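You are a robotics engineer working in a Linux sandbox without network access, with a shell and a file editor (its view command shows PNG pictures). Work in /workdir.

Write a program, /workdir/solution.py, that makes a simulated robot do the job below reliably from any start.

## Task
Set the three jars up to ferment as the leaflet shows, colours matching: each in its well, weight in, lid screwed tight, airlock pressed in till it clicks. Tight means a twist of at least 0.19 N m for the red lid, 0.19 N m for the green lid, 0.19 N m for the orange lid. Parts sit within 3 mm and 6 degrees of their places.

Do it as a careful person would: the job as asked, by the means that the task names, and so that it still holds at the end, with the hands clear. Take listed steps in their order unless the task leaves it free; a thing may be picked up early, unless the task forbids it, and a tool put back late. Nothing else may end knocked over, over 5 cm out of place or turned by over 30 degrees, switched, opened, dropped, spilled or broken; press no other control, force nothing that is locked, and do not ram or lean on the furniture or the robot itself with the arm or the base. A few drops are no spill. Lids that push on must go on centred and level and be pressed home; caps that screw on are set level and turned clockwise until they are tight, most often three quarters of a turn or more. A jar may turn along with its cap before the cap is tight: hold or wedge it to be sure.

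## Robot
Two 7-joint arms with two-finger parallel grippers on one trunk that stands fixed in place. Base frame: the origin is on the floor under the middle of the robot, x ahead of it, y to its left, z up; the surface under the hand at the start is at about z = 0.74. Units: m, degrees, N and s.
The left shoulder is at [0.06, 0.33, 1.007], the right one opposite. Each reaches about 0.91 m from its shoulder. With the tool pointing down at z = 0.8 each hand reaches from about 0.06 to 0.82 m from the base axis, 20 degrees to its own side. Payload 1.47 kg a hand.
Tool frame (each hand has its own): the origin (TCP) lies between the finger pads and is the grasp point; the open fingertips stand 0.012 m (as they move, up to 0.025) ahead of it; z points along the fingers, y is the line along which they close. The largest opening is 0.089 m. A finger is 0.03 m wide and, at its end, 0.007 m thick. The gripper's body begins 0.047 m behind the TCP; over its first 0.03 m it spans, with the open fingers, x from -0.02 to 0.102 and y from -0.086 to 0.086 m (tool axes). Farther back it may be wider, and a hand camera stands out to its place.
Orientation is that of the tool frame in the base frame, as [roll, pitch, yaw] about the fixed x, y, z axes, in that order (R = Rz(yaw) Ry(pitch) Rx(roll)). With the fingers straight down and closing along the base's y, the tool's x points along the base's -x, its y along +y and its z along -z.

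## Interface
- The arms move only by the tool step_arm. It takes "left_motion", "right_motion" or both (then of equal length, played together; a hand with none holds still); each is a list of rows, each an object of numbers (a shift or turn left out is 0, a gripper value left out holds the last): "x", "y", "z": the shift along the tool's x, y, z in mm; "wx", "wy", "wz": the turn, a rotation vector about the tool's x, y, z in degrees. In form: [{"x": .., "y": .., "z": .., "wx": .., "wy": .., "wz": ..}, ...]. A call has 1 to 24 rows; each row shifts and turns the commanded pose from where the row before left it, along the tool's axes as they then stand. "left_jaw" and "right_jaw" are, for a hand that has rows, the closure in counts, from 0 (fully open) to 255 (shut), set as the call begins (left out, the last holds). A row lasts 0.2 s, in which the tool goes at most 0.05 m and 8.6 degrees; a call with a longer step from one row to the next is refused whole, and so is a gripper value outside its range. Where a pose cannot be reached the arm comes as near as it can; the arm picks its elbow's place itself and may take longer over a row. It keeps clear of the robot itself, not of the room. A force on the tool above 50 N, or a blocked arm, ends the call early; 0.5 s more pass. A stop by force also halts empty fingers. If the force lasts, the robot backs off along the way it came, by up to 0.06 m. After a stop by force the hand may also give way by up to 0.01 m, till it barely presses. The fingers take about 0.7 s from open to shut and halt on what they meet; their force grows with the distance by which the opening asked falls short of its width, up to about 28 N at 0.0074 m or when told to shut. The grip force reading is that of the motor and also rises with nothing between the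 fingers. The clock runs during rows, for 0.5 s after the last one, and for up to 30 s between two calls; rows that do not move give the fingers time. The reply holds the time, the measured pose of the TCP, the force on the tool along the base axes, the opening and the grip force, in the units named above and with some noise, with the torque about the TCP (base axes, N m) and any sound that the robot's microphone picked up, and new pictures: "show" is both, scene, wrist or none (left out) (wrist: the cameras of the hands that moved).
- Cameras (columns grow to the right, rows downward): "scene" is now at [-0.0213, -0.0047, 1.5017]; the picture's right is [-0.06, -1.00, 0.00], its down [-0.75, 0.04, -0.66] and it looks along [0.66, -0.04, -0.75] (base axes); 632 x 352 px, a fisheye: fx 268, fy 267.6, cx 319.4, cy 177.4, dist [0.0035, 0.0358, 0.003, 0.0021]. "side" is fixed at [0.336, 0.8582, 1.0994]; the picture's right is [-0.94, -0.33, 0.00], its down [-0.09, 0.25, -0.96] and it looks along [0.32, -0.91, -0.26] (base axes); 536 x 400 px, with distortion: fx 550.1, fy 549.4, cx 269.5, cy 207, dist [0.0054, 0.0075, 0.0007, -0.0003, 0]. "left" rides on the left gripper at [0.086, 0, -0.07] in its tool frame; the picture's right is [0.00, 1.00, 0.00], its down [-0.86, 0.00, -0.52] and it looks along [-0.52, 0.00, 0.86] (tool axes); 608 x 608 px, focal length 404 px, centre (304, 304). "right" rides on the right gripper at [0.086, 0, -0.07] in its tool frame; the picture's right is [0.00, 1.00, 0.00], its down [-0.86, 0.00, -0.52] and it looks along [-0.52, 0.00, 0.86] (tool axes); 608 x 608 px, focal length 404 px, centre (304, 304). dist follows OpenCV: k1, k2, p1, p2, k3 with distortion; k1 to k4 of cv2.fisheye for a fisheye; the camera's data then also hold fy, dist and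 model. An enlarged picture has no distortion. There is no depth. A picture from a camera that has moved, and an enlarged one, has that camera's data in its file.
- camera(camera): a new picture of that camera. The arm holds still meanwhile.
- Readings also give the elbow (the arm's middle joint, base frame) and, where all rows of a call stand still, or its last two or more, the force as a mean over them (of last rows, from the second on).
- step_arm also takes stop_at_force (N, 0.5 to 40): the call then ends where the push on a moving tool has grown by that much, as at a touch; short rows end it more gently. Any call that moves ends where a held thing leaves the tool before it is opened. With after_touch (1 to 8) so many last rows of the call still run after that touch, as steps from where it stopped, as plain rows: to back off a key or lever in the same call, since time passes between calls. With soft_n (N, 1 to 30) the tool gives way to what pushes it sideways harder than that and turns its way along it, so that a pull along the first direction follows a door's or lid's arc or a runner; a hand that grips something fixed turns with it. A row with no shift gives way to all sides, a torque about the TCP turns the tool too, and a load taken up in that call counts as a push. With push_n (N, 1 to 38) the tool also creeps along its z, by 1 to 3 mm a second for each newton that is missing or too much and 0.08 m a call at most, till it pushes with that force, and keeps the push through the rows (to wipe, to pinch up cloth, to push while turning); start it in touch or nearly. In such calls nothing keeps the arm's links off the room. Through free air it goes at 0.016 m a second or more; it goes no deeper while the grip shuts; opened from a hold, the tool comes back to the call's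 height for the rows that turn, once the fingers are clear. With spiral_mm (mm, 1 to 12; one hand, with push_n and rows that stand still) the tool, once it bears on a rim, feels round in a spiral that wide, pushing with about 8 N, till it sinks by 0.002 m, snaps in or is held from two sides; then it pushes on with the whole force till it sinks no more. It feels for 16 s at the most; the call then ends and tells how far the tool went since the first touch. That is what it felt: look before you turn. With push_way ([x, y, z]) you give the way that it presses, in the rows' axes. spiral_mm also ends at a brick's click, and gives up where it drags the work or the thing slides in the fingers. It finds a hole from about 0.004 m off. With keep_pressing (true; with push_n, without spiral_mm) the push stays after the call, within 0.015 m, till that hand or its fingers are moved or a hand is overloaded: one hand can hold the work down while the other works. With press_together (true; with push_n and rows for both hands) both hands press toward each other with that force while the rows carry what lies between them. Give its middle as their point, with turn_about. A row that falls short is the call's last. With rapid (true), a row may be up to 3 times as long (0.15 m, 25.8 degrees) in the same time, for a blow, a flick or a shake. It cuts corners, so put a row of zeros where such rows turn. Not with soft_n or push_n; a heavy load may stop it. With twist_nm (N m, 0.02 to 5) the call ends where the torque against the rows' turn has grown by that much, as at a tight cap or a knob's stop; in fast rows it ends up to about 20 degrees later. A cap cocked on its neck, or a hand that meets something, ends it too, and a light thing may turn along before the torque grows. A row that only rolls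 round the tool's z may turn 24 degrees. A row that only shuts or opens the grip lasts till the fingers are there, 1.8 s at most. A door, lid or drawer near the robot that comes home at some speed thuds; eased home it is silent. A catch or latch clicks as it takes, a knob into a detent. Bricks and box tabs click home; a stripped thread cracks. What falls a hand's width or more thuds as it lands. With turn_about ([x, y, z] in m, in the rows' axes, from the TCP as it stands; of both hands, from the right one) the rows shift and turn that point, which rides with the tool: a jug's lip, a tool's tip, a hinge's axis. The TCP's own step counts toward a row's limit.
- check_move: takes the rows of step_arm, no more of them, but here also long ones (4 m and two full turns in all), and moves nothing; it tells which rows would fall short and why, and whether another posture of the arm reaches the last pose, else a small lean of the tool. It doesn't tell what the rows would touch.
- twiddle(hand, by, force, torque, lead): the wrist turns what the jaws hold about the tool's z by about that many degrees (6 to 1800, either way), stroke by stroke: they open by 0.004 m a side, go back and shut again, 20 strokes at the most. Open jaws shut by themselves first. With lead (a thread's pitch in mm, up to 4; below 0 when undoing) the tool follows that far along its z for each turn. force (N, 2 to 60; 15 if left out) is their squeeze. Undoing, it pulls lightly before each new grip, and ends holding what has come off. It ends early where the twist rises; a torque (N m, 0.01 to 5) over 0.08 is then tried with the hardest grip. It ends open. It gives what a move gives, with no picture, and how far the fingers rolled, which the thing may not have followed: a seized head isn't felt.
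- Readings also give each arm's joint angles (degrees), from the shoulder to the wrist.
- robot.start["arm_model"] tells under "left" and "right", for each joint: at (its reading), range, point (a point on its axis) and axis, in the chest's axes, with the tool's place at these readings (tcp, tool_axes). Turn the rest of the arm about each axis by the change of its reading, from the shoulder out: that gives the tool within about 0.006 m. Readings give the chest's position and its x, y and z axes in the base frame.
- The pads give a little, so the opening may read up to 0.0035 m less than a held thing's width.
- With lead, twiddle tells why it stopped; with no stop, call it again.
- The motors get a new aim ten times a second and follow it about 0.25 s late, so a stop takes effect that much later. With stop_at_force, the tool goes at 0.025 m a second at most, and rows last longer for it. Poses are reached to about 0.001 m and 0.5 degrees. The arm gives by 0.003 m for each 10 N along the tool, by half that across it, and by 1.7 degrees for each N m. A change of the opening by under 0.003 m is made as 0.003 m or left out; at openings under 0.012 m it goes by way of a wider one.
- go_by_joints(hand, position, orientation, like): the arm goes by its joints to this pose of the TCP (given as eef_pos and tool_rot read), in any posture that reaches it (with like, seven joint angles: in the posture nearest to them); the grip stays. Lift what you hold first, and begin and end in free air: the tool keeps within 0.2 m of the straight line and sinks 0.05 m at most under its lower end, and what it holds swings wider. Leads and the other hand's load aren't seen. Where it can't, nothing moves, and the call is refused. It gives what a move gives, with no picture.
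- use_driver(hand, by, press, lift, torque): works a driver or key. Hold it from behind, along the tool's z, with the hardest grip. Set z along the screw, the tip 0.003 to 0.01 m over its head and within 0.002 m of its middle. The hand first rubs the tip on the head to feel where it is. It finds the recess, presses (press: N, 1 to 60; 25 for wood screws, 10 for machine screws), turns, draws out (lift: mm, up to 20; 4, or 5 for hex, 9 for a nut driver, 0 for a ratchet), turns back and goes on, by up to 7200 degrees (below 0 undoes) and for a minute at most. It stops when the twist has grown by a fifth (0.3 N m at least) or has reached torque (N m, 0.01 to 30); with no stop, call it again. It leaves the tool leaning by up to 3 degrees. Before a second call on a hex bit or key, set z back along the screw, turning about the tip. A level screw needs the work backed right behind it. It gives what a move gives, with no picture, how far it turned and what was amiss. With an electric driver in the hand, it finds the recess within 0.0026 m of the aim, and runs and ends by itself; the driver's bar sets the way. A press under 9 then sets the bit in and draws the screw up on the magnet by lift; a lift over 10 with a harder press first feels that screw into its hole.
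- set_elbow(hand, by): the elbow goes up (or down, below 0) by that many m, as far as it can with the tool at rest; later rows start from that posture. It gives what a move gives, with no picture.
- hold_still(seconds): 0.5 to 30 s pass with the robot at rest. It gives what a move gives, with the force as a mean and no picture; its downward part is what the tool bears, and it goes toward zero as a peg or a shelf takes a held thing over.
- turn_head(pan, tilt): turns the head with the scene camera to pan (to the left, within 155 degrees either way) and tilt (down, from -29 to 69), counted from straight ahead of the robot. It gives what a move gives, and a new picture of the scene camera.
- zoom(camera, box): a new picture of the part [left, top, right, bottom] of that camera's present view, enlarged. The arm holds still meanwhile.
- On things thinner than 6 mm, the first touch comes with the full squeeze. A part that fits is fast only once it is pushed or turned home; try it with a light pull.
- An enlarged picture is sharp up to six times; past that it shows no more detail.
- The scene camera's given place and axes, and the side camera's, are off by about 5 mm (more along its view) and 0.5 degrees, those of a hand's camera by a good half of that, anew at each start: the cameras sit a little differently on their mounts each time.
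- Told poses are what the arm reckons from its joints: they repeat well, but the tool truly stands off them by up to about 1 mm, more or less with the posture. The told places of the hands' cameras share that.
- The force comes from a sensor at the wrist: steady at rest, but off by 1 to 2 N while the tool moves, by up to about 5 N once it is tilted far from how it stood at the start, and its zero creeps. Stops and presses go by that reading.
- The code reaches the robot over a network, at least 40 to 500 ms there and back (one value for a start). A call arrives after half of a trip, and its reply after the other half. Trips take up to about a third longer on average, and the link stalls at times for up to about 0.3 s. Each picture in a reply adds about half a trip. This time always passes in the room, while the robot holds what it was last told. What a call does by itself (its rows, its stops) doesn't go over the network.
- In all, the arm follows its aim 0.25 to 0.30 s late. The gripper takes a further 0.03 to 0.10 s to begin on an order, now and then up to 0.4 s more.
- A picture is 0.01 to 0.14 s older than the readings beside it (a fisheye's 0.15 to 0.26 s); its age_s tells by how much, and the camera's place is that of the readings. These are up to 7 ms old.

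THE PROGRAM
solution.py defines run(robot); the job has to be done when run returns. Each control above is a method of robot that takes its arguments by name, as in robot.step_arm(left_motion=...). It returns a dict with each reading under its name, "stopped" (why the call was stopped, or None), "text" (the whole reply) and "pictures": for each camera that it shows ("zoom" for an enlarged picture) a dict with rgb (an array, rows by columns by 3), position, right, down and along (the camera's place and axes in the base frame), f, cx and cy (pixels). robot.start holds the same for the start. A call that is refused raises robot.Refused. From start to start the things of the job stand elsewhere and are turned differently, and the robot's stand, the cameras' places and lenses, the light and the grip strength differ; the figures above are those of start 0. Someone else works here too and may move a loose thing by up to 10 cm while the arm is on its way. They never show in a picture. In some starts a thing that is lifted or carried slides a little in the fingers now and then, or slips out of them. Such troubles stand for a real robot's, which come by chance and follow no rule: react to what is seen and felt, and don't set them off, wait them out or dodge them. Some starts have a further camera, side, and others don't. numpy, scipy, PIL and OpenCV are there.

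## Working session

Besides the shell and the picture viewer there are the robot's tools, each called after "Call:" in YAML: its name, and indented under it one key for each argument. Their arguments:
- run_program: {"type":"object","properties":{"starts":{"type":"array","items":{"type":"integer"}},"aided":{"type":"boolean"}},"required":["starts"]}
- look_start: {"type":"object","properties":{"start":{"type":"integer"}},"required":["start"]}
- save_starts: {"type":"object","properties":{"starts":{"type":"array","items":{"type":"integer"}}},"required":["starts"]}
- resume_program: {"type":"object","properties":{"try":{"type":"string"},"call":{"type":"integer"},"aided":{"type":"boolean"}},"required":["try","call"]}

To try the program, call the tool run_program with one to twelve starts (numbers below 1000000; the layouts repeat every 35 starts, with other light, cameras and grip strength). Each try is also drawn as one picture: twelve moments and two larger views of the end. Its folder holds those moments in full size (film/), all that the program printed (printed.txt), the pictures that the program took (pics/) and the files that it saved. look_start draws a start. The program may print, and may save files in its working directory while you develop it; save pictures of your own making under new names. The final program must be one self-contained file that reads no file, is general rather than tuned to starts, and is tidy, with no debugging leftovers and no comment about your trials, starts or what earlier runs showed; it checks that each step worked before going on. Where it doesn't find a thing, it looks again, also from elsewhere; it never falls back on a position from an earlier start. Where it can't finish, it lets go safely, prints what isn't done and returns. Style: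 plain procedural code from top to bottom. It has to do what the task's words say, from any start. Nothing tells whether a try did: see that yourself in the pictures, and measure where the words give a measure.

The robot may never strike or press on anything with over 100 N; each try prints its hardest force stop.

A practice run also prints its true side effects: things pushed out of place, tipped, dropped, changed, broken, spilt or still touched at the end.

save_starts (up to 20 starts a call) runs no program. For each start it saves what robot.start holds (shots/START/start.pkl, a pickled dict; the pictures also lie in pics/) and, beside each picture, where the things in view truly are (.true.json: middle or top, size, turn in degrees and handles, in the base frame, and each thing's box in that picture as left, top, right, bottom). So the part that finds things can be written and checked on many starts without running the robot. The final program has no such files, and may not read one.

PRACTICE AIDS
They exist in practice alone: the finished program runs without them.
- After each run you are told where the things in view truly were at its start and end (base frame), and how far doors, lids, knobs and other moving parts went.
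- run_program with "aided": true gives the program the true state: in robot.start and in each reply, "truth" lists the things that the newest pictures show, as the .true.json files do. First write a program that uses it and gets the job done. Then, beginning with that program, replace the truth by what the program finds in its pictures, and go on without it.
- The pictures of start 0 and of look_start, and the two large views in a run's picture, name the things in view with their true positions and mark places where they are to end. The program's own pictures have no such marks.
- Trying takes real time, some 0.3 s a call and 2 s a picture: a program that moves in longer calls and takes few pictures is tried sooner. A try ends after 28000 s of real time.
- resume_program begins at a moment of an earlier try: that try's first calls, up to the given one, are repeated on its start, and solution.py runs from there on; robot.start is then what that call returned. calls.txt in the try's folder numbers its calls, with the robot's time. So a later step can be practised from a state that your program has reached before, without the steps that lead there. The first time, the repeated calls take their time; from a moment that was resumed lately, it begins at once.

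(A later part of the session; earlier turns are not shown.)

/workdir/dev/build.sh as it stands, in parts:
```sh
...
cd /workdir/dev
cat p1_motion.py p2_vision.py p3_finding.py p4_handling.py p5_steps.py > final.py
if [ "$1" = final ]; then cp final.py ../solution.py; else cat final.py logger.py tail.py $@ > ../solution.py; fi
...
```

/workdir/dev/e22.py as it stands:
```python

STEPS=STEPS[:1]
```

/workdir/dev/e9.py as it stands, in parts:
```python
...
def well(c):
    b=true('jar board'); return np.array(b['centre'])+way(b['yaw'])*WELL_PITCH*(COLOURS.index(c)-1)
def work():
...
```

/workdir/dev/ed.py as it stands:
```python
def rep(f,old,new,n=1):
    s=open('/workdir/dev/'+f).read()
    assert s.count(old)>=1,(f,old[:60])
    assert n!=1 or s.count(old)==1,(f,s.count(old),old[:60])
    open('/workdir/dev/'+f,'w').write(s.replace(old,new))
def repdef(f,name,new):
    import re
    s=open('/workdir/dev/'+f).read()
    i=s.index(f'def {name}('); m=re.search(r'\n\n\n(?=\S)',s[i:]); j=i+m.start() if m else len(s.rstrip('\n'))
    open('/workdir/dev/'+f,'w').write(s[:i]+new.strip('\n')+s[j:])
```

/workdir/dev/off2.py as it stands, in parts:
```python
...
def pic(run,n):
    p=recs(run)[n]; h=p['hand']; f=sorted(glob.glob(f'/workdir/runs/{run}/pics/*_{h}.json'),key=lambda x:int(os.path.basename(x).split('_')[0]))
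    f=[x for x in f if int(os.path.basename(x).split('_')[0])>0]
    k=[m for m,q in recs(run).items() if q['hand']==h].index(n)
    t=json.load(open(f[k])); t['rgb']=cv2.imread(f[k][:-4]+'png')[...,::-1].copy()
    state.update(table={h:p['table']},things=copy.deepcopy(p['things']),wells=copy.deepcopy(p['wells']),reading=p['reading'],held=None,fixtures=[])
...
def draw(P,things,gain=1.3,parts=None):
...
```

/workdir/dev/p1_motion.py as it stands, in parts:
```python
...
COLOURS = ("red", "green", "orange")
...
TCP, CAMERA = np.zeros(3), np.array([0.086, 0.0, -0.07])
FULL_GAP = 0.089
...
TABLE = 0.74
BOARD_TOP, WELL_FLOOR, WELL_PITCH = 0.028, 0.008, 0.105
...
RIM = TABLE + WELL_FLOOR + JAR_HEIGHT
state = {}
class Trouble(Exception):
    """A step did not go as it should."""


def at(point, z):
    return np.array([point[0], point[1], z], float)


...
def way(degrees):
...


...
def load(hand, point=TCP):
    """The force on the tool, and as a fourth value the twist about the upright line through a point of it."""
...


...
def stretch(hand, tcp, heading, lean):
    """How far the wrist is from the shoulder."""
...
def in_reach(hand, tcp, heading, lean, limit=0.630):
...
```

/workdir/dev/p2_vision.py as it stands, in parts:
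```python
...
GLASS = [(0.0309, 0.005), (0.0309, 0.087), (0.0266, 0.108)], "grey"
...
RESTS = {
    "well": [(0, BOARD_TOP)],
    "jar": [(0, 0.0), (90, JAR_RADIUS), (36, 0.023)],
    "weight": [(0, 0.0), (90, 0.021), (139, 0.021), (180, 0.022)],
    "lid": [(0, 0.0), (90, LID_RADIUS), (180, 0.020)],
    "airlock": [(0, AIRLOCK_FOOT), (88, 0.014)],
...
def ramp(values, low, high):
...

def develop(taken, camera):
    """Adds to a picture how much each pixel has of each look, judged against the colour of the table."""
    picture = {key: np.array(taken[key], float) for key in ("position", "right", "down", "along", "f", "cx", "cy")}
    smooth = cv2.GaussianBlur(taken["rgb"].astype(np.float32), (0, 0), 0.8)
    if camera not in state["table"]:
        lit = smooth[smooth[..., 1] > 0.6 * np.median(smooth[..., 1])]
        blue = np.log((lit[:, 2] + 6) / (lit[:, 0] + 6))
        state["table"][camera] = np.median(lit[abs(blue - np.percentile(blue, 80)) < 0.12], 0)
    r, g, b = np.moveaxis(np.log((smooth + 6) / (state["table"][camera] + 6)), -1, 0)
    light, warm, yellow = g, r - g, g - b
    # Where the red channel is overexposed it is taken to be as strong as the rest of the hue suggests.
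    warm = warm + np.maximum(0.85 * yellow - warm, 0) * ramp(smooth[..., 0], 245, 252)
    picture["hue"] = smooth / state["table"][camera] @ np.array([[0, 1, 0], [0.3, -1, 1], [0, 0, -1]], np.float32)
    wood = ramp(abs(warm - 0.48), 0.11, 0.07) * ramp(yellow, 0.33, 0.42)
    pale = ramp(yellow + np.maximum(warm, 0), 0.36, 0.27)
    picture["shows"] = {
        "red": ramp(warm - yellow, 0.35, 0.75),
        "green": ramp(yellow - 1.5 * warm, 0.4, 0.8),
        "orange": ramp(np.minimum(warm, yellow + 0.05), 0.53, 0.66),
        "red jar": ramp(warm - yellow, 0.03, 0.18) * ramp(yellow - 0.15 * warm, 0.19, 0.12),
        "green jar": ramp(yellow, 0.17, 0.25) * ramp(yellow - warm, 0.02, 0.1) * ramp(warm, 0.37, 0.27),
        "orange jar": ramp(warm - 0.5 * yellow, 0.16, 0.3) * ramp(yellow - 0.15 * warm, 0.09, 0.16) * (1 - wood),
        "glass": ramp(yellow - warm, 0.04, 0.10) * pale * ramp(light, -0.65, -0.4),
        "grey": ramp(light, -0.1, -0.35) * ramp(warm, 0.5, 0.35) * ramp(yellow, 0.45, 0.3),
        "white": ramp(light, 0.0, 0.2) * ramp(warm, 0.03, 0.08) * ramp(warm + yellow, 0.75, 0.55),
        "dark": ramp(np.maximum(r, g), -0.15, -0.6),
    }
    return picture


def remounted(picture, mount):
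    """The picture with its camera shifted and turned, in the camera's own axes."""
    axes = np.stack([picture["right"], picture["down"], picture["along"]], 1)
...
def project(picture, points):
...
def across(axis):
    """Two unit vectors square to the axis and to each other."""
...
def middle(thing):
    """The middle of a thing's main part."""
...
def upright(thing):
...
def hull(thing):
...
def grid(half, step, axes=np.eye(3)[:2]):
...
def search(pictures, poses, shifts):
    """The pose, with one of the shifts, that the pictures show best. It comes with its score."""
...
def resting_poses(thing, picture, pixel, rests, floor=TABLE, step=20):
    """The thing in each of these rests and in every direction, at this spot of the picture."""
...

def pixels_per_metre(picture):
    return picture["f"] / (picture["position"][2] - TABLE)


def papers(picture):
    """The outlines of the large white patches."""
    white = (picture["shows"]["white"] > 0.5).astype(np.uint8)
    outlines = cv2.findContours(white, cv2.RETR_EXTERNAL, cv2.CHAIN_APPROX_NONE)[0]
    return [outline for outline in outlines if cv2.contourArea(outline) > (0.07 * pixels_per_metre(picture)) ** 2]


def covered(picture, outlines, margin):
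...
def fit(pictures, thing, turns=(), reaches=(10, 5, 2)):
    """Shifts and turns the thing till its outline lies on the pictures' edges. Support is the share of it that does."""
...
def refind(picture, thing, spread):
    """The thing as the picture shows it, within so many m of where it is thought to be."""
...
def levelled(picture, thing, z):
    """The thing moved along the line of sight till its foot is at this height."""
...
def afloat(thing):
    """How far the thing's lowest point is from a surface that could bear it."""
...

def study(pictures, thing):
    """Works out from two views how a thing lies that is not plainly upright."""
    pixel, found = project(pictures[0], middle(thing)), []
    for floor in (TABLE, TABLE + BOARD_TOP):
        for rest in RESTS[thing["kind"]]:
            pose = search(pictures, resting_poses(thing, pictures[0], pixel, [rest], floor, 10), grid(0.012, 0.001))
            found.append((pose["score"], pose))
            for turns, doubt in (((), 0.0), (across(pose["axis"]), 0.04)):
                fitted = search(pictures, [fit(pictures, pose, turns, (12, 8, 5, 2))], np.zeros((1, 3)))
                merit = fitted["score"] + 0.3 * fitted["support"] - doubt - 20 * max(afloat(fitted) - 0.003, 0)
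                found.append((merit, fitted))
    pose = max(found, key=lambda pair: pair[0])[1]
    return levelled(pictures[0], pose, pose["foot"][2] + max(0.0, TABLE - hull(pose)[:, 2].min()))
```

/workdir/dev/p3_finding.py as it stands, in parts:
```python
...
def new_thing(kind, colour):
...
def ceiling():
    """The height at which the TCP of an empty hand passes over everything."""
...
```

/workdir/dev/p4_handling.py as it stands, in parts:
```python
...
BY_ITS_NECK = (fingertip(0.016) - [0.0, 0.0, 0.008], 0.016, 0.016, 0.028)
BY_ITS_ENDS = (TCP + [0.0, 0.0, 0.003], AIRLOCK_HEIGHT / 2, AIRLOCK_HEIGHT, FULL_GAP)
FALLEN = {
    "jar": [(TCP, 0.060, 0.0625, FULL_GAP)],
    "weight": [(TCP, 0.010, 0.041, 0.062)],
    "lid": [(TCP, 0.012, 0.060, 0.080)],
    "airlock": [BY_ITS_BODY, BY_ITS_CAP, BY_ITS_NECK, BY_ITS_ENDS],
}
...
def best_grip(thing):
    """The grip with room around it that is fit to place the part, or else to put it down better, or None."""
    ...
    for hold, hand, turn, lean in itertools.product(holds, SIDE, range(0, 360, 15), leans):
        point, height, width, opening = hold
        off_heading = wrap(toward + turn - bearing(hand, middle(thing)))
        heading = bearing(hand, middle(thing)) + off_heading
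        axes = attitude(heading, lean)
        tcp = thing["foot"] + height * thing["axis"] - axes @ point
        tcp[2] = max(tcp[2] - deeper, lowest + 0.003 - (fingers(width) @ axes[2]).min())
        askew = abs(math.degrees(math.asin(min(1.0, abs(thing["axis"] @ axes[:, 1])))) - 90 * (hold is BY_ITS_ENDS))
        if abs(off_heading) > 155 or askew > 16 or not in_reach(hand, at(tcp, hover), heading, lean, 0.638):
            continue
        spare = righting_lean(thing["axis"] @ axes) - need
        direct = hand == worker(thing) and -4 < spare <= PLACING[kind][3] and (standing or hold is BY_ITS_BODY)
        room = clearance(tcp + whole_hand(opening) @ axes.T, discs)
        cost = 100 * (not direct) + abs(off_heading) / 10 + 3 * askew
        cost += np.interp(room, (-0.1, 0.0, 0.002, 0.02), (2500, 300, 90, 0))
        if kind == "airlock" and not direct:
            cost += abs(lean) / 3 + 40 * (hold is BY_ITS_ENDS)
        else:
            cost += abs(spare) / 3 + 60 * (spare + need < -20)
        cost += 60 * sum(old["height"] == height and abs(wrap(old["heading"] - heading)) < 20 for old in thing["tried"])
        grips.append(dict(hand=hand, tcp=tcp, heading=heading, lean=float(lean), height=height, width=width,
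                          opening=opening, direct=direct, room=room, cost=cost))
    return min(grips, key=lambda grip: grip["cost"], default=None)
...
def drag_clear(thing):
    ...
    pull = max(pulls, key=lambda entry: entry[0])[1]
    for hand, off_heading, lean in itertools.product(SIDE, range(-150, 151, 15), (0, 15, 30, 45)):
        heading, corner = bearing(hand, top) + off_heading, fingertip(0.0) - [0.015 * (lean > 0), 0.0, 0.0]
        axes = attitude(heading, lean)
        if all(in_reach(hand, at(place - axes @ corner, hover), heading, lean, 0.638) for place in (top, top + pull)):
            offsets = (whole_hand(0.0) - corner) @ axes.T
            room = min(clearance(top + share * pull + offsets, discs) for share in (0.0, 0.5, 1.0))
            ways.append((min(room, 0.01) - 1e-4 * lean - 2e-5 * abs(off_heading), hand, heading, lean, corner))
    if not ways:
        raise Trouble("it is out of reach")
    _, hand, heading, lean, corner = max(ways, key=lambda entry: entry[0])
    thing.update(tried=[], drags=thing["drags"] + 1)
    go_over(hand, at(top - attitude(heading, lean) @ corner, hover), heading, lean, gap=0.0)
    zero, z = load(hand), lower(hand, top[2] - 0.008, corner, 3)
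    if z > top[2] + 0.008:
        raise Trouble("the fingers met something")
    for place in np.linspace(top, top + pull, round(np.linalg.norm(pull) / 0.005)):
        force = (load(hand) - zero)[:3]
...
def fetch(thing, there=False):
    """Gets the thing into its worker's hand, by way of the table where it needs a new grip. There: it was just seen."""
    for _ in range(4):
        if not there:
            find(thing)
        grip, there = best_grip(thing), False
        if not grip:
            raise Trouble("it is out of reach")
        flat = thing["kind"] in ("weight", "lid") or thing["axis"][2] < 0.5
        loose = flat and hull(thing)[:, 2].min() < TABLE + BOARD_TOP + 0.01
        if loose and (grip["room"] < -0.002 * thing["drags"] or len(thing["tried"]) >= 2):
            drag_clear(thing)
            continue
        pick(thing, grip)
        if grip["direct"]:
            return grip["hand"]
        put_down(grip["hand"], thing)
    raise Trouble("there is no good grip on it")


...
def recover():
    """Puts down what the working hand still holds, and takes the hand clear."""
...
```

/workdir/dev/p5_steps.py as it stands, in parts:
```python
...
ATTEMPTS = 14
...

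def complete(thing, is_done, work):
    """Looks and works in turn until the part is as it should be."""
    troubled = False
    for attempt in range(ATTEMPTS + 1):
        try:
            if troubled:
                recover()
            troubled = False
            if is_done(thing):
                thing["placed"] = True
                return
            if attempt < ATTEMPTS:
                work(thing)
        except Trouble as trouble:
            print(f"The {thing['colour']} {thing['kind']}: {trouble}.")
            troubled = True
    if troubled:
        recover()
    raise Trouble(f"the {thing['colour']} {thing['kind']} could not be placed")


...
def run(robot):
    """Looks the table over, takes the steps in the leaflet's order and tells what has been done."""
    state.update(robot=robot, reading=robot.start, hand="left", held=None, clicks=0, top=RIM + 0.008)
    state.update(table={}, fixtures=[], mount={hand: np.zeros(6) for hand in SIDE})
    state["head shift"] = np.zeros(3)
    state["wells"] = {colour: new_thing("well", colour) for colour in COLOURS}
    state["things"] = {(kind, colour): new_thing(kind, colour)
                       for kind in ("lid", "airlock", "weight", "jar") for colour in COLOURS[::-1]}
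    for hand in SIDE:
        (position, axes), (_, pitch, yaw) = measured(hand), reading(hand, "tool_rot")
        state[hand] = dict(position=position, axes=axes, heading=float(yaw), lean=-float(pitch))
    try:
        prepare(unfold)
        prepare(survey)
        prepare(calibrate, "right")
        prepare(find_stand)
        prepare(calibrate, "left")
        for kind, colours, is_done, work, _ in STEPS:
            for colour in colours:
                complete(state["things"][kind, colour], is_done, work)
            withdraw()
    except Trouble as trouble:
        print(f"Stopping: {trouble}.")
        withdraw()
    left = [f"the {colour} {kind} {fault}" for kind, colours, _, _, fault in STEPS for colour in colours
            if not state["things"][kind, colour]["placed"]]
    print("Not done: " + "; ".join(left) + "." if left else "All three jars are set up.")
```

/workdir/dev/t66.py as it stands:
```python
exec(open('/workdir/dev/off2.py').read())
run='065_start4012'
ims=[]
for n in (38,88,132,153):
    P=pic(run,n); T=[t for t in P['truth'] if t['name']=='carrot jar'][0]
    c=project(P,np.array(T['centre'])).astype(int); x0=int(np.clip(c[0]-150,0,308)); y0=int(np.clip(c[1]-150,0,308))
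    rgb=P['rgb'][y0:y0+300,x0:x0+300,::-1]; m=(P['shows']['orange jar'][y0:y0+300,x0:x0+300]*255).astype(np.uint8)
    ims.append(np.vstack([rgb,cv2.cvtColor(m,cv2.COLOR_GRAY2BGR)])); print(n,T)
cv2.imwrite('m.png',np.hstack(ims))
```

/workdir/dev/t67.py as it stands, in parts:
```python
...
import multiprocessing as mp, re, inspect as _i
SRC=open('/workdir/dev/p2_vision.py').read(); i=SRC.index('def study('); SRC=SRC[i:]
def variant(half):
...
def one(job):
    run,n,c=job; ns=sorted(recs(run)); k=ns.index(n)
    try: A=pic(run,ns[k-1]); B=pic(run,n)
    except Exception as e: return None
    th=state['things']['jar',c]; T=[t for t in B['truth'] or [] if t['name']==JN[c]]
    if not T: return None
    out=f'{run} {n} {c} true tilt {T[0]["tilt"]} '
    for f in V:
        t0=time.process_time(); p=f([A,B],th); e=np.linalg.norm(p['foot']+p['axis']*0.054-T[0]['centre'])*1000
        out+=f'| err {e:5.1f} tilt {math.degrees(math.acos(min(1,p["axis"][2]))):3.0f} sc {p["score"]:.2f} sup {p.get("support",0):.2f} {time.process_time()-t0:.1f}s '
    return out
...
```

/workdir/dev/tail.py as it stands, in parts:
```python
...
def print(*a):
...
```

```bash
cd /workdir/dev && python3 - <<'E'
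from ed import *
rep('p2_vision.py','''        "dark": ramp(np.maximum(r, g), -0.15, -0.6),
    }
''','''        "dark": ramp(np.maximum(r, g), -0.15, -0.6),
    }
    # A white label, with its script, counts as part of the jar whose colour lies on either side of it.
    label = bridged(picture, "white", 0.006)
    for look in (f"{colour} jar" for colour in COLOURS):
        picture["shows"][look] = np.maximum(picture["shows"][look], label * bridged(picture, look, 0.04))
''')
rep('p2_vision.py','''def pixels_per_metre(picture):
    return picture["f"] / (picture["position"][2] - TABLE)


''','')
rep('p2_vision.py','''def develop(''','''def pixels_per_metre(picture):
    return picture["f"] / (picture["position"][2] - TABLE)


def bridged(picture, look, width):
    """How much each pixel has of a look, with gaps of up to so many m filled in."""
    size = 1 + 2 * int(width * pixels_per_metre(picture) / 2)
    return cv2.morphologyEx(picture["shows"][look], cv2.MORPH_CLOSE, np.ones((size, size), np.uint8))


def develop(''')
E
python3 t66.py > /dev/null; OMP_NUM_THREADS=1 timeout 550 python3 t67.py | cut -c1-170 | sed 's/true tilt/T/; s/ [0-9.]*s / /g' | awk 'NR%2==0 || /err +[0-9][0-9]\./'
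```

```text
026_start12 116 red T 90 | err   0.7 tilt  90 sc 0.63 sup 0.60 | err   0.7 tilt  90 sc 0.63 sup 0.60 
026_start12 136 red T 90 | err   0.9 tilt  90 sc 0.64 sup 0.59 | err   0.9 tilt  90 sc 0.64 sup 0.59 
026_start12 156 red T 90 | err   0.8 tilt  90 sc 0.63 sup 0.61 | err   0.8 tilt  90 sc 0.63 sup 0.61 
026_start12 176 red T 90 | err   0.8 tilt  90 sc 0.63 sup 0.62 | err   0.8 tilt  90 sc 0.63 sup 0.62 
027_start12 124 red T 90 | err   3.9 tilt  90 sc 0.61 sup 0.52 | err   3.9 tilt  90 sc 0.61 sup 0.52 
027_start89 73 green T 0 | err   1.3 tilt   0 sc 0.72 sup 0.31 | err   1.3 tilt   0 sc 0.72 sup 0.31 
031_start76 52 orange T 90 | err   0.9 tilt  90 sc 0.47 sup 0.48 | err  19.4 tilt  95 sc 0.45 sup 0.27 
031_start76 70 orange T 90 | err   0.8 tilt  90 sc 0.42 sup 0.38 | err   0.8 tilt  90 sc 0.42 sup 0.38 
031_start87 121 red T 90 | err   0.6 tilt  90 sc 0.64 sup 0.59 | err   0.6 tilt  90 sc 0.64 sup 0.57 
034_start110 48 orange T 0 | err   0.7 tilt   0 sc 0.66 sup 0.42 | err   0.7 tilt   0 sc 0.66 sup 0.42 
042_start191 67 green T 0 | err   0.5 tilt   0 sc 0.79 sup 0.25 | err   0.5 tilt   0 sc 0.79 sup 0.25 
049_start65 82 red T 0 | err   1.6 tilt   0 sc 0.75 sup 0.66 | err   1.6 tilt   0 sc 0.75 sup 0.66 
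063_start3005 84 red T 0 | err   1.8 tilt   0 sc 0.78 sup 0.68 | err   1.8 tilt   0 sc 0.78 sup 0.68 
065_start4012 32 orange T 90 | err   0.5 tilt  90 sc 0.53 sup 0.32 | err   0.5 tilt  90 sc 0.53 sup 0.32 
065_start4012 112 orange T 90 | err   3.6 tilt  87 sc 0.56 sup 0.54 | err   3.6 tilt  87 sc 0.56 sup 0.54 
065_start4012 157 orange T 90 | err  33.1 tilt   0 sc 0.47 sup 0.53 | err   2.8 tilt  93 sc 0.51 sup 0.47 
065_start4012 244 orange T 90 | err   1.7 tilt  92 sc 0.51 sup 0.52 | err   1.6 tilt  92 sc 0.51 sup 0.52 
065_start4012 285 orange T 90 | err   0.5 tilt  90 sc 0.54 sup 0.51 | err   0.5 tilt  90 sc 0.54 sup 0.51 
065_start4012 332 orange T 90 | err   0.4 tilt  90 sc 0.52 sup 0.52 | err   0.3 tilt  90 sc 0.52 sup 0.50 
065_start4012 376 orange T 90 | err  33.7 tilt   0 sc 0.48 sup 0.35 | err   1.7 tilt  90 sc 0.49 sup 0.24 
065_start4012 389 orange T 90 | err  33.7 tilt   0 sc 0.48 sup 0.35 | err   0.7 tilt  90 sc 0.52 sup 0.51 
065_start4012 444 orange T 90 | err  33.7 tilt   0 sc 0.47 sup 0.35 | err   1.7 tilt  90 sc 0.50 sup 0.31 
065_start4012 523 orange T 90 | err   2.7 tilt  93 sc 0.51 sup 0.43 | err   2.7 tilt  93 sc 0.51 sup 0.45 
065_start4012 561 orange T 90 | err   1.0 tilt  90 sc 0.55 sup 0.55 | err   1.0 tilt  90 sc 0.55 sup 0.55 
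065_start4012 587 orange T 90 | err   0.7 tilt  90 sc 0.56 sup 0.54 | err   0.7 tilt  90 sc 0.56 sup 0.54 
065_start4012 623 orange T 90 | err   0.6 tilt  90 sc 0.52 sup 0.52 | err   0.6 tilt  90 sc 0.52 sup 0.51 
065_start4012 660 orange T 90 | err  33.3 tilt   0 sc 0.45 sup 0.61 | err   0.8 tilt  90 sc 0.51 sup 0.49 
```

View /workdir/dev/m.png

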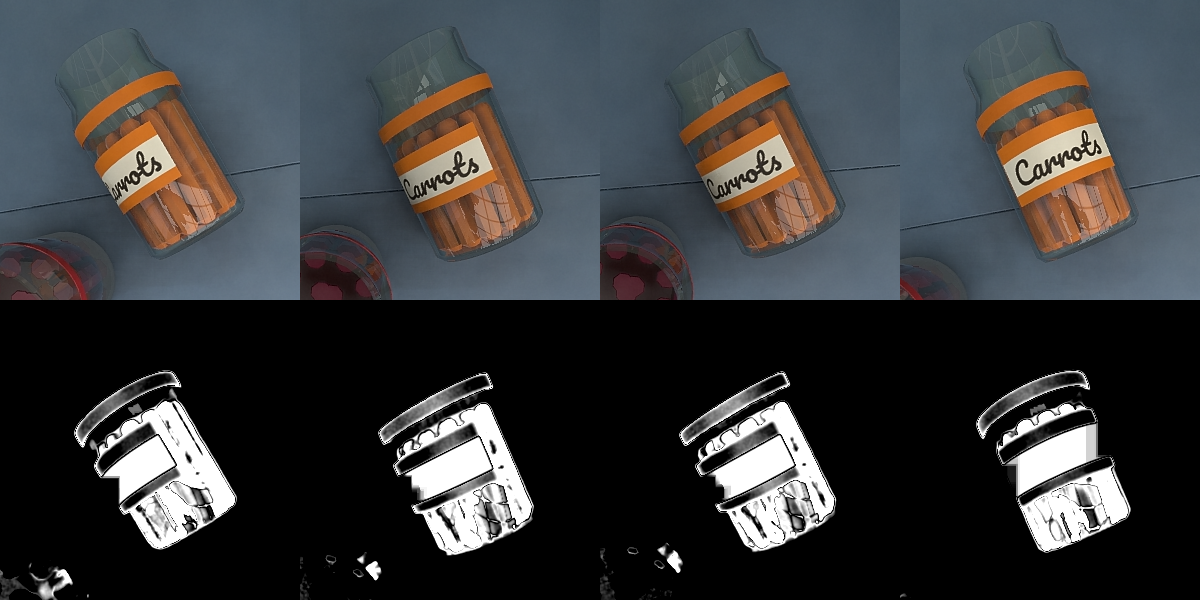

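```bash
cd /workdir/dev && cp bak051/p*.py . && python3 - <<'E'
from ed import *
repdef('p2_vision.py','study','''
def study(pictures, thing):
    """Works out from two views how a thing lies that is not plainly upright."""
    pixel, found = project(pictures[0], middle(thing)), []
    # One end of a lying jar may have been taken for a standing one, so a jar is sought farther off as well.
    spreads = (0.012, 0.036) if thing["kind"] == "jar" else (0.012,)
    for floor, rest, spread in itertools.product((TABLE, TABLE + BOARD_TOP), RESTS[thing["kind"]], spreads):
        pose = search(pictures, resting_poses(thing, pictures[0], pixel, [rest], floor, 10), grid(spread, 0.001))
        found.append((pose["score"], pose))
        for turns, doubt in (((), 0.0), (across(pose["axis"]), 0.04)):
            fitted = search(pictures, [fit(pictures, pose, turns, (12, 8, 5, 2))], np.zeros((1, 3)))
            merit = fitted["score"] + 0.3 * fitted["support"] - doubt - 20 * max(afloat(fitted) - 0.003, 0)
            found.append((merit, fitted))
    pose = max(found, key=lambda pair: pair[0])[1]
    return levelled(pictures[0], pose, pose["foot"][2] + max(0.0, TABLE - hull(pose)[:, 2].min()))
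''')
E
sed -i 's/^V=.*/V=[study]/' t67.py; OMP_NUM_THREADS=1 timeout 550 python3 t67.py > t67.out; wc -l t67.out; awk '{for(i=1;i<=NF;i++) if($i=="err" && $(i+1)>4) print}' t67.out
cat > t68.py <<'E'
exec(open('/workdir/dev/off2.py').read())
P=pic('065_start4012',38); state['top']=RIM+0.008
th=state['things']['jar','orange']
for k in ('red',): print(state['things']['jar',k]['foot'])
for hs in ([0.060],[0.060,0.02],[0.060,0.02,0.008]):
  FALLEN['jar']=[(TCP,h,0.0625,FULL_GAP) for h in hs]
  print('holds',hs)
  for foot,az in (((0.8673,0.1996),20),((0.886,0.19),20),((0.886,0.19),-9),((0.90,0.19),-9),((0.91,0.19),-9),((0.84,0.19),45),((0.82,0.19),60)):
    g=best_grip(dict(th,foot=at(foot,0.7715),axis=way(az),tried=[]))
    print('  ',foot,az,g and (g['height'],round(g['heading']),g['lean'],'room %.3f'%g['room'],'stretch %.3f %.3f'%(stretch('left',g['tcp'],g['heading'],g['lean']),stretch('left',at(g['tcp'],ceiling()),g['heading'],g['lean']))))
E
python3 t68.py
```

```text
50 t67.out
026_start12 116 red true tilt 90 | err   4.7 tilt  96 sc 0.52 sup 0.41 2.2s 
026_start12 126 red true tilt 90 | err   4.5 tilt  96 sc 0.52 sup 0.37 2.2s 
026_start12 166 red true tilt 90 | err   4.7 tilt  96 sc 0.52 sup 0.42 2.1s 
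026_start12 176 red true tilt 90 | err   4.7 tilt  96 sc 0.52 sup 0.41 2.2s 
065_start4012 157 orange true tilt 90 | err  43.5 tilt   0 sc 0.39 sup 0.06 2.2s 
[0.8499 0.2911 0.74  ]
holds [0.06]
   (0.8673, 0.1996) 20 (0.06, 5, 50.0, 'room -0.021', 'stretch 0.649 0.636')
   (0.886, 0.19) 20 None
   (0.886, 0.19) -9 None
   (0.9, 0.19) -9 None
   (0.91, 0.19) -9 None
   (0.84, 0.19) 45 (0.06, 30, 50.0, 'room -0.023', 'stretch 0.631 0.623')
   (0.82, 0.19) 60 (0.06, 45, 60.0, 'room -0.023', 'stretch 0.624 0.612')
holds [0.06, 0.02]
   (0.8673, 0.1996) 20 (0.02, 20, 40.0, 'room -0.021', 'stretch 0.641 0.638')
   (0.886, 0.19) 20 (0.02, 5, 50.0, 'room -0.024', 'stretch 0.635 0.621')
   (0.886, 0.19) -9 (0.02, -9, 50.0, 'room -0.025', 'stretch 0.634 0.620')
   (0.9, 0.19) -9 (0.02, -9, 50.0, 'room -0.017', 'stretch 0.648 0.634')
   (0.91, 0.19) -9 (0.02, -9, 60.0, 'room -0.024', 'stretch 0.654 0.631')
   (0.84, 0.19) 45 (0.02, 30, 40.0, 'room -0.020', 'stretch 0.624 0.623')
   (0.82, 0.19) 60 (0.02, 45, 50.0, 'room -0.020', 'stretch 0.620 0.615')
holds [0.06, 0.02, 0.008]
   (0.8673, 0.1996) 20 (0.02, 20, 40.0, 'room -0.021', 'stretch 0.641 0.638')
   (0.886, 0.19) 20 (0.008, 20, 50.0, 'room -0.019', 'stretch 0.637 0.627')
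   (0.886, 0.19) -9 (0.008, -9, 60.0, 'room -0.024', 'stretch 0.620 0.595')
   (0.9, 0.19) -9 (0.02, -9, 50.0, 'room -0.017', 'stretch 0.648 0.634')
   (0.91, 0.19) -9 (0.008, -24, 50.0, 'room -0.016', 'stretch 0.649 0.636')
   (0.84, 0.19) 45 (0.008, 30, 60.0, 'room -0.019', 'stretch 0.598 0.584')
   (0.82, 0.19) 60 (0.008, 45, 50.0, 'room -0.017', 'stretch 0.618 0.613')
```

```bash
cd /workdir/dev && python3 - <<'E'
from ed import *
rep('p1_motion.py','''    """A step did not go as it should."""
''','''    """A step did not go as it should."""


class Blocked(Trouble):
    """The hands cannot get at a part."""
''')
rep('p4_handling.py','''BY_ITS_ENDS = (''','''BY_ITS_FOOT = (TCP, 0.016, 0.0625, FULL_GAP)
BY_ITS_ENDS = (''')
rep('p4_handling.py','''    "jar": [(TCP, 0.060, 0.0625, FULL_GAP)],''','''    "jar": [(TCP, 0.060, 0.0625, FULL_GAP), BY_ITS_FOOT],''')
rep('p4_handling.py','''        if abs(off_heading) > 155 or askew > 16 or not in_reach(hand, at(tcp, hover), heading, lean, 0.638):
            continue
''','''        within = all(in_reach(hand, place, heading, lean, 0.638) for place in (at(tcp, hover), tcp))
        if abs(off_heading) > 155 or askew > 16 or not within:
            continue
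''')
rep('p4_handling.py','''        cost = 100 * (not direct) + abs(off_heading) / 10 + 3 * askew
''','''        cost = 100 * (not direct) + 80 * (hold is BY_ITS_FOOT) + abs(off_heading) / 10 + 3 * askew
''')
rep('p4_handling.py','''    if not ways:
        raise Trouble("it is out of reach")''','''    if not ways:
        raise Blocked("it is out of reach")''')
rep('p4_handling.py','''        if not grip:
            raise Trouble("it is out of reach")''','''        if not grip:
            raise Blocked("it is out of reach")''')
repdef('p5_steps.py','complete','''
def complete(thing, is_done, work, may_wait):
    """Looks and works in turn until the part is as it should be, or is blocked and may wait."""
    troubled = False
    for attempt in range(ATTEMPTS + 1):
        try:
            if troubled:
                recover()
            troubled = False
            if is_done(thing):
                thing["placed"] = True
                return
            if attempt < ATTEMPTS:
                work(thing)
        except Trouble as trouble:
            print(f"The {thing['colour']} {thing['kind']}: {trouble}.")
            if may_wait and isinstance(trouble, Blocked):
                return
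            troubled = True
    if troubled:
        recover()
    raise Trouble(f"the {thing['colour']} {thing['kind']} could not be placed")
''')
rep('p5_steps.py','''            for colour in colours:
                complete(state["things"][kind, colour], is_done, work)
''','''            # A part that is blocked gets its turn again when the others of its kind are out of the way.
            for may_wait, colour in itertools.product((True, False), colours):
                if not state["things"][kind, colour]["placed"]:
                    complete(state["things"][kind, colour], is_done, work, may_wait)
''')
E
python3 - <<'E'
exec(open('/workdir/dev/off2.py').read())
P=pic('065_start4012',38); state['top']=RIM+0.008
th=state['things']['jar','orange']; state['things']['jar','red']['lost']=True
for foot,az in (((0.8673,0.1996),20),((0.886,0.19),20),((0.886,0.19),-9),((0.90,0.19),-9),((0.91,0.19),-9),((0.84,0.19),45),((0.82,0.19),60),((0.6,0.15),0),((0.6,0.15),90),((0.65,0.15),180)):
    g=best_grip(dict(th,foot=at(foot,0.7715),axis=way(az),tried=[]))
    print('  ',foot,az,g and (g['height'],round(g['heading']),g['lean'],'room %.3f'%g['room'],'stretch %.3f'%stretch('left',g['tcp'],g['heading'],g['lean'])))
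E
./build.sh e22.py
```

```text
   (0.8673, 0.1996) 20 (0.016, 20, 50.0, 'room -0.022', 'stretch 0.623')
   (0.886, 0.19) 20 (0.016, 20, 60.0, 'room -0.024', 'stretch 0.635')
   (0.886, 0.19) -9 (0.016, -24, 60.0, 'room -0.026', 'stretch 0.628')
   (0.9, 0.19) -9 None
   (0.91, 0.19) -9 None
   (0.84, 0.19) 45 (0.06, 30, 50.0, 'room -0.023', 'stretch 0.631')
   (0.82, 0.19) 60 (0.016, 45, 60.0, 'room -0.019', 'stretch 0.616')
   (0.6, 0.15) 0 (0.016, 0, -20.0, 'room 0.016', 'stretch 0.594')
   (0.6, 0.15) 90 (0.06, 90, -30.0, 'room 0.020', 'stretch 0.464')
   (0.65, 0.15) 180 (0.06, 180, -30.0, 'room 0.024', 'stretch 0.381')
1637 ../solution.py
```

Call:
resume_program:
  try: "064_start4012"
  call: 38
  aided: true

```text
start 4012: the program ran to its end; ended at 475 s after 215 calls; force stops 0; side effects: none; picture: runs/066_start4012/film.png
truly, at the start (base frame, m): jar board middle [0.702, -0.063, 0.754], turned -91.0 degrees; beet jar middle [0.85, 0.29, 0.794], turned -80.0 degrees; glass weight middle [0.658, 0.282, 0.751], turned -73.0 degrees; bean jar middle [0.679, 0.375, 0.794], turned -75.0 degrees; glass weight middle [0.575, 0.274, 0.751], turned -56.0 degrees; carrot jar middle [0.836, 0.187, 0.794], turned -109.0 degrees; glass weight middle [0.583, 0.047, 0.751], turned -128.0 degrees; red lid middle [0.444, -0.402, 0.75], turned -70.0 degrees; red airlock middle [0.736, -0.354, 0.793], turned -107.0 degrees; green lid middle [0.523, -0.285, 0.75], turned -67.0 degrees; green airlock middle [0.716, -0.421, 0.793], turned -107.0 degrees; orange lid middle [0.546, -0.139, 0.75], turned -124.0 degrees; orange airlock middle [0.757, -0.287, 0.793], turned -107.0 degrees
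truly, at the end (base frame, m): jar board middle [0.702, -0.063, 0.754], turned -90.0 degrees; beet jar middle [0.703, 0.042, 0.802], turned -59.0 degrees; glass weight middle [0.658, 0.282, 0.751], turned -73.0 degrees; bean jar middle [0.703, -0.063, 0.802], turned -106.0 degrees; glass weight middle [0.575, 0.274, 0.751], turned -56.0 degrees; carrot jar middle [0.702, -0.169, 0.802], turned 33.0 degrees; glass weight middle [0.583, 0.047, 0.751], turned -128.0 degrees; red lid middle [0.444, -0.402, 0.75], turned -70.0 degrees; red airlock middle [0.736, -0.354, 0.793], turned -107.0 degrees; green lid middle [0.523, -0.285, 0.75], turned -67.0 degrees; green airlock middle [0.716, -0.421, 0.793], turned -107.0 degrees; orange lid middle [0.546, -0.139, 0.75], turned -124.0 degrees; orange airlock middle [0.757, -0.287, 0.793], turned -107.0 degrees
The orange jar: it is nowhere to be seen.
The orange jar: it is out of reach.
All three jars are set up.
calls 215 t 474.8 real 389 cpu 52
```

```bash
cd /workdir && cp dev/final_051.py solution.py && grep -E "^# (survey orange jar|locate|grip|dragged|PRINT|picked|put down|inspect|LOOK)" $(ls -d runs/*start4012 | tail -1)/log.txt | cut -c1-170 | head -70
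```

```text
# survey orange jar [0.879  0.2067 0.74  ] tilt 0.0 sc 0.61 sup 0.00 err [-39.  -11.3  22. ] true tilt 90 z 0.727 
# LOOK jar_is_set False orange
# locate left False orange jar [0.8664 0.1991 0.7715] tilt 90.0 sc 0.42 sup 0.00 err [-0.8 -0.4 -0.5] true tilt 90 z 0.727
# locate left False orange jar [0.8794 0.199  0.763 ] tilt 36.0 sc 0.58 sup 0.00 err [-70.3 -19.   34.7] true tilt 90 z 0.727
# locate left False orange jar [0.8794 0.199  0.763 ] tilt 36.0 sc 0.58 sup 0.00 err [-70.3 -19.   34.7] true tilt 90 z 0.727
# locate left False orange jar [0.8655 0.1954 0.7715] tilt 90.0 sc 0.59 sup 0.00 err [-1.8 -4.1 -0.5] true tilt 90 z 0.727
# PRINT The orange jar: it is nowhere to be seen.
# LOOK jar_is_set False orange
# locate left True orange jar [0.8675 0.1978 0.7715] tilt 89.7 sc 0.42 sup 0.53 err [-0.3 -0.4 -0.2] true tilt 90 z 0.727
# PRINT The orange jar: it is out of reach.
# LOOK jar_is_set False green
# locate left True green jar [0.6776 0.3747 0.74  ] tilt 0.0 sc 0.77 sup 0.70 err [-1.4 -0.3  0. ] true tilt 0 z 0.74
# grip green jar left off -4 lean 15 cost 0 direct
# picked green jar [0.6781 0.3744 0.74  ] tilt 0.0 sc 0.77 sup 0.70 err [-0.9 -0.6  0. ] true tilt 0 z 0.74
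# inspect [-20.7   0.2  76. ] lean 14.9 best 0.51 err [-0.6 -0.8 -0.7] true tilt 0 z 0.793
# inspect [-20.7   0.2  76. ] lean 14.9 best 0.44 err [-0.3 -0.2 -0.5] true tilt 0 z 0.798
# LOOK jar_is_set True green jar [ 0.7026 -0.0638  0.748 ] tilt 0.0 sc 0.77 sup 0.70 err [-0.4 -0.8  0. ] true tilt 0 z 0.748
# LOOK jar_is_set False red
# locate left True red jar [0.8492 0.2897 0.74  ] tilt 0.0 sc 0.79 sup 0.82 err [-0.8 -0.3 -0. ] true tilt 0 z 0.74
# grip red jar left off -42 lean 30 cost 9 direct
# picked red jar [0.8497 0.2894 0.74  ] tilt 0.0 sc 0.79 sup 0.82 err [-0.3 -0.6 -0. ] true tilt 0 z 0.74
# inspect [-39.    0.2  68. ] lean 29.9 best 0.59 err [-0.4 -0.9  0. ] true tilt 0 z 0.789
# inspect [-39.    0.2  68. ] lean 29.9 best 0.46 err [-0.5 -0.7 -0.9] true tilt 0 z 0.797
# LOOK jar_is_set True red jar [0.7024 0.0411 0.748 ] tilt 0.0 sc 0.79 sup 0.82 err [-0.6 -0.9  0. ] true tilt 0 z 0.748
# LOOK jar_is_set False orange
# locate left True orange jar [0.8661 0.1976 0.7745] tilt 90.0 sc 0.42 sup 0.41 err [-1.2 -1.9  2.5] true tilt 90 z 0.727
# grip orange jar left off 29 lean 40 cost 217 RELAY
# picked orange jar [0.8661 0.1976 0.7745] tilt 90.0 sc 0.42 sup 0.41 err [-1.2 -0.9  3.5] true tilt 90 z 0.727
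# inspect [-12.3   0.  -10.5] lean 130.2 best 0.42 err [-0.9 -0.7  3.7] true tilt 90 z 0.775
# put down orange jar [0.4802 0.18   0.7752] tilt 90.3 sc 0.42 sup 0.41 err [-4.  -9.1  2.9] true tilt 90 z 0.728
# locate left True orange jar [0.4841 0.1879 0.7715] tilt 89.7 sc 0.43 sup 0.44 err [ 0.1 -0.8 -0.2] true tilt 90 z 0.728
# grip orange jar left off -1 lean -10 cost 118 RELAY
# picked orange jar [0.4836 0.188  0.7715] tilt 89.7 sc 0.43 sup 0.44 err [-0.4  0.3  0.8] true tilt 90 z 0.728
# inspect [-58.6   0.2  10.5] lean 79.8 best 0.53 err [-0.5 -0.4 -0.1] true tilt 90 z 0.777
# put down orange jar [0.4797 0.18   0.7491] tilt 20.0 sc 0.43 sup 0.44 err [-17.9  -8.1   5.8] true tilt 0 z 0.74
# locate left True orange jar [0.4804 0.1798 0.74  ] tilt 0.0 sc 0.75 sup 0.52 err [-0.6 -0.2  0. ] true tilt 0 z 0.74
# grip orange jar left off 5 lean 27 cost 0 direct
# picked orange jar [0.4802 0.1798 0.74  ] tilt 0.0 sc 0.75 sup 0.52 err [-0.8  0.8  0. ] true tilt 0 z 0.74
# inspect [-35.6   0.4  68.6] lean 27.1 best 0.50 err [-1.   0.5 -0. ] true tilt 0 z 0.79
# inspect [-35.6   0.4  68.6] lean 27.1 best 0.39 err [-0.9  0.2  0.4] true tilt 0 z 0.797
# LOOK jar_is_set True orange jar [ 0.7007 -0.1698  0.748 ] tilt 0.0 sc 0.75 sup 0.52 err [-1.3 -0.8  0. ] true tilt 0 z 0.748
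# PRINT All three jars are set up.
```

View /workdir/runs/064_start4003/film.png

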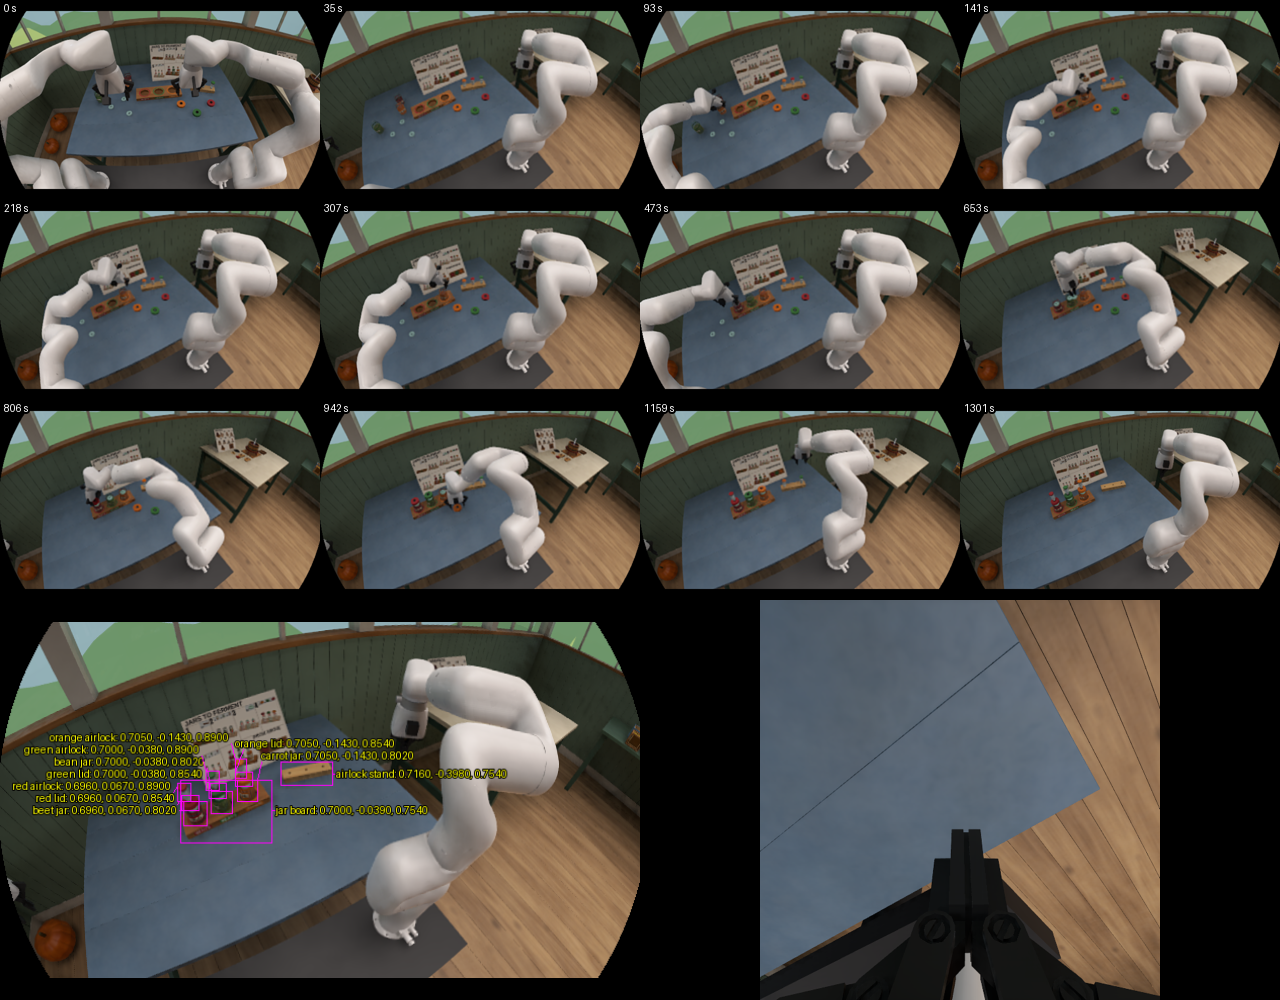

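```bash
cd /workdir/runs/064_start4003 && grep -n turn_head calls.txt; python3 - <<'E'
import glob,json,os,numpy as np
fs=sorted(glob.glob('pics/*_left.json')+glob.glob('pics/*_right.json')+glob.glob('pics/*_scene.json'),key=lambda f:int(os.path.basename(f).split('_')[0]))
print(' | '.join(os.path.basename(f)[:-5].replace('_left','L').replace('_right','R')+' %.2f,%.2f'%tuple(json.load(open(f))['position'][:2]) for f in fs[13:120]))
E
```

```text
3:3 8.2 s turn_head
6:6 19.3 s turn_head
9:9 22.4 s turn_head
034R 0.79,-0.41 | 038L 0.68,0.07 | 040L 0.55,-0.05 | 043L 0.69,-0.05 | 045L 0.63,0.07 | 048L 0.71,-0.15 | 050L 0.82,0.19 | 054L 0.80,0.19 | 060L 0.80,0.19 | 064L 0.74,-0.18 | 076L 0.71,-0.15 | 078L 0.73,-0.17 | 080L 0.76,-0.12 | 082L 0.70,-0.21 | 086L 0.75,-0.17 | 092L 0.75,-0.17 | 094L 0.74,-0.18 | 104L 0.71,-0.15 | 107L 0.73,-0.17 | 109L 0.76,-0.12 | 111L 0.70,-0.21 | 114L 0.75,-0.17 | 120L 0.75,-0.17 | 123L 0.74,-0.18 | 133L 0.70,-0.15 | 135L 0.73,-0.17 | 137L 0.76,-0.12 | 139L 0.70,-0.21 | 143L 0.75,-0.17 | 149L 0.75,-0.17 | 151L 0.74,-0.18 | 170L 0.71,-0.15 | 172L 0.73,-0.17 | 174L 0.76,-0.12 | 176L 0.70,-0.21 | 179L 0.75,-0.17 | 185L 0.75,-0.17 | 187L 0.74,-0.18 | 207L 0.71,-0.15 | 209L 0.73,-0.17 | 211L 0.76,-0.12 | 213L 0.70,-0.21 | 216L 0.75,-0.17 | 222L 0.75,-0.17 | 224L 0.74,-0.18 | 242L 0.71,-0.15 | 245L 0.73,-0.17 | 247L 0.76,-0.12 | 249L 0.70,-0.21 | 252L 0.75,-0.17 | 257L 0.75,-0.17 | 260L 0.74,-0.18 | 279L 0.71,-0.15 | 281L 0.73,-0.17 | 283L 0.76,-0.12 | 285L 0.70,-0.21 | 288L 0.75,-0.17 | 294L 0.75,-0.17 | 296L 0.74,-0.18 | 315L 0.71,-0.15 | 317L 0.70,-0.04 | 319L 0.73,0.42 | 322L 0.73,0.43 | 328L 0.73,0.43 | 332L 0.76,-0.07 | 342L 0.70,-0.04 | 344L 0.70,0.06 | 346L 0.89,0.20 | 349L 0.90,0.19 | 354L 0.90,0.19 | 357L 0.74,0.05 | 366L 0.70,0.07 | 369L 0.70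,0.07 | 374L 0.70,0.07 | 376L 0.66,0.31 | 379L 0.68,0.32 | 384L 0.68,0.32 | 388L 0.78,0.03 | 396L 0.70,0.07 | 407L 0.70,0.07 | 411R 0.70,-0.04 | 414L 0.73,0.21 | 417L 0.75,0.20 | 423L 0.75,0.20 | 430R 0.54,0.13 | 433R 0.56,0.14 | 439R 0.56,0.14 | 443R 0.77,-0.00 | 450R 0.70,-0.04 | 462R 0.70,-0.04 | 464R 0.70,-0.14 | 466R 0.57,0.22 | 469R 0.58,0.23 | 474R 0.59,0.23 | 479R 0.79,-0.12 | 486R 0.70,-0.15 | 497R 0.70,-0.15 | 501R 0.70,0.07 | 503R 0.63,-0.44 | 506R 0.62,-0.44 | 511R 0.62,-0.44 | 516R 0.71,0.13 | 567R 0.69,0.07 | 569R 0.70,-0.04 | 571R 0.55,-0.29 | 574R 0.58,-0.29 | 579R 0.58,-0.29
```

```bash
cd /workdir/dev && cat > t69.py <<'E'
exec(open('/workdir/dev/off2.py').read())
R='/workdir/runs/064_start4003/pics/'
state.update(table={},things={},fixtures=[])
def ld(n):
    t=json.load(open(R+n+'.json')); t['rgb']=cv2.imread(R+n+'.png')[...,::-1].copy(); P=develop(t,n.split('_')[1]); P['rgb']=t['rgb']; return P
print(sorted(os.path.basename(f) for f in glob.glob(R+'0[0-4]*.png')))
ld('038_left'); print(state['table'])
ims=[]
for n,c,w in (('076_left','orange',(0.705,-0.146)),('104_left','orange',(0.705,-0.146)),('315_left','orange',(0.705,-0.145)),('369_left','red',(0.695,0.064)),('374_left','red',(0.695,0.064))):
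    P=ld(n); m=refind(P,dict(new_thing('mouth',c),foot=at(w,TABLE+WELL_FLOOR)),0.02)
    print(n,m['foot'],'sc %.2f sup %.2f'%(m['score'],m['support']))
    c0=project(P,at(w,0.83)).astype(int); s=np.s_[c0[1]-120:c0[1]+120,c0[0]-120:c0[0]+120]
    a=cv2.resize(draw(P,[m],1.0,[GLASS])[s][...,::-1],(320,320)); b=cv2.resize(cv2.cvtColor((P['shows']['grey'][s]*255).astype(np.uint8),cv2.COLOR_GRAY2BGR),(320,320))
    ims.append(np.vstack([cv2.resize(P['rgb'][s][...,::-1],(320,320)),a,b]))
cv2.imwrite('m.png',np.hstack(ims))
E
python3 t69.py
```

```text
['000_left.png', '000_right.png', '000_scene.png', '000_side.png', '004_scene.png', '005_zoom.png', '006_zoom.png', '007_scene.png', '008_zoom.png', '009_zoom.png', '010_scene.png', '011_zoom.png', '012_zoom.png', '014_left.png', '017_left.png', '019_left.png', '023_right.png', '026_right.png', '028_right.png', '031_right.png', '034_right.png', '038_left.png', '040_left.png', '043_left.png', '045_left.png', '048_left.png']
{'left': array([ 89.8037, 105.1462, 121.8589], dtype=float32)}
076_left [ 0.7043 -0.1494  0.7526] sc 0.55 sup 0.98
104_left [ 0.7046 -0.1494  0.7525] sc 0.54 sup 1.00
315_left [ 0.7036 -0.147   0.7527] sc 0.57 sup 1.00
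369_left [0.6947 0.064  0.7523] sc 0.61 sup 0.99
374_left [0.6947 0.0637 0.7523] sc 0.61 sup 1.00
```

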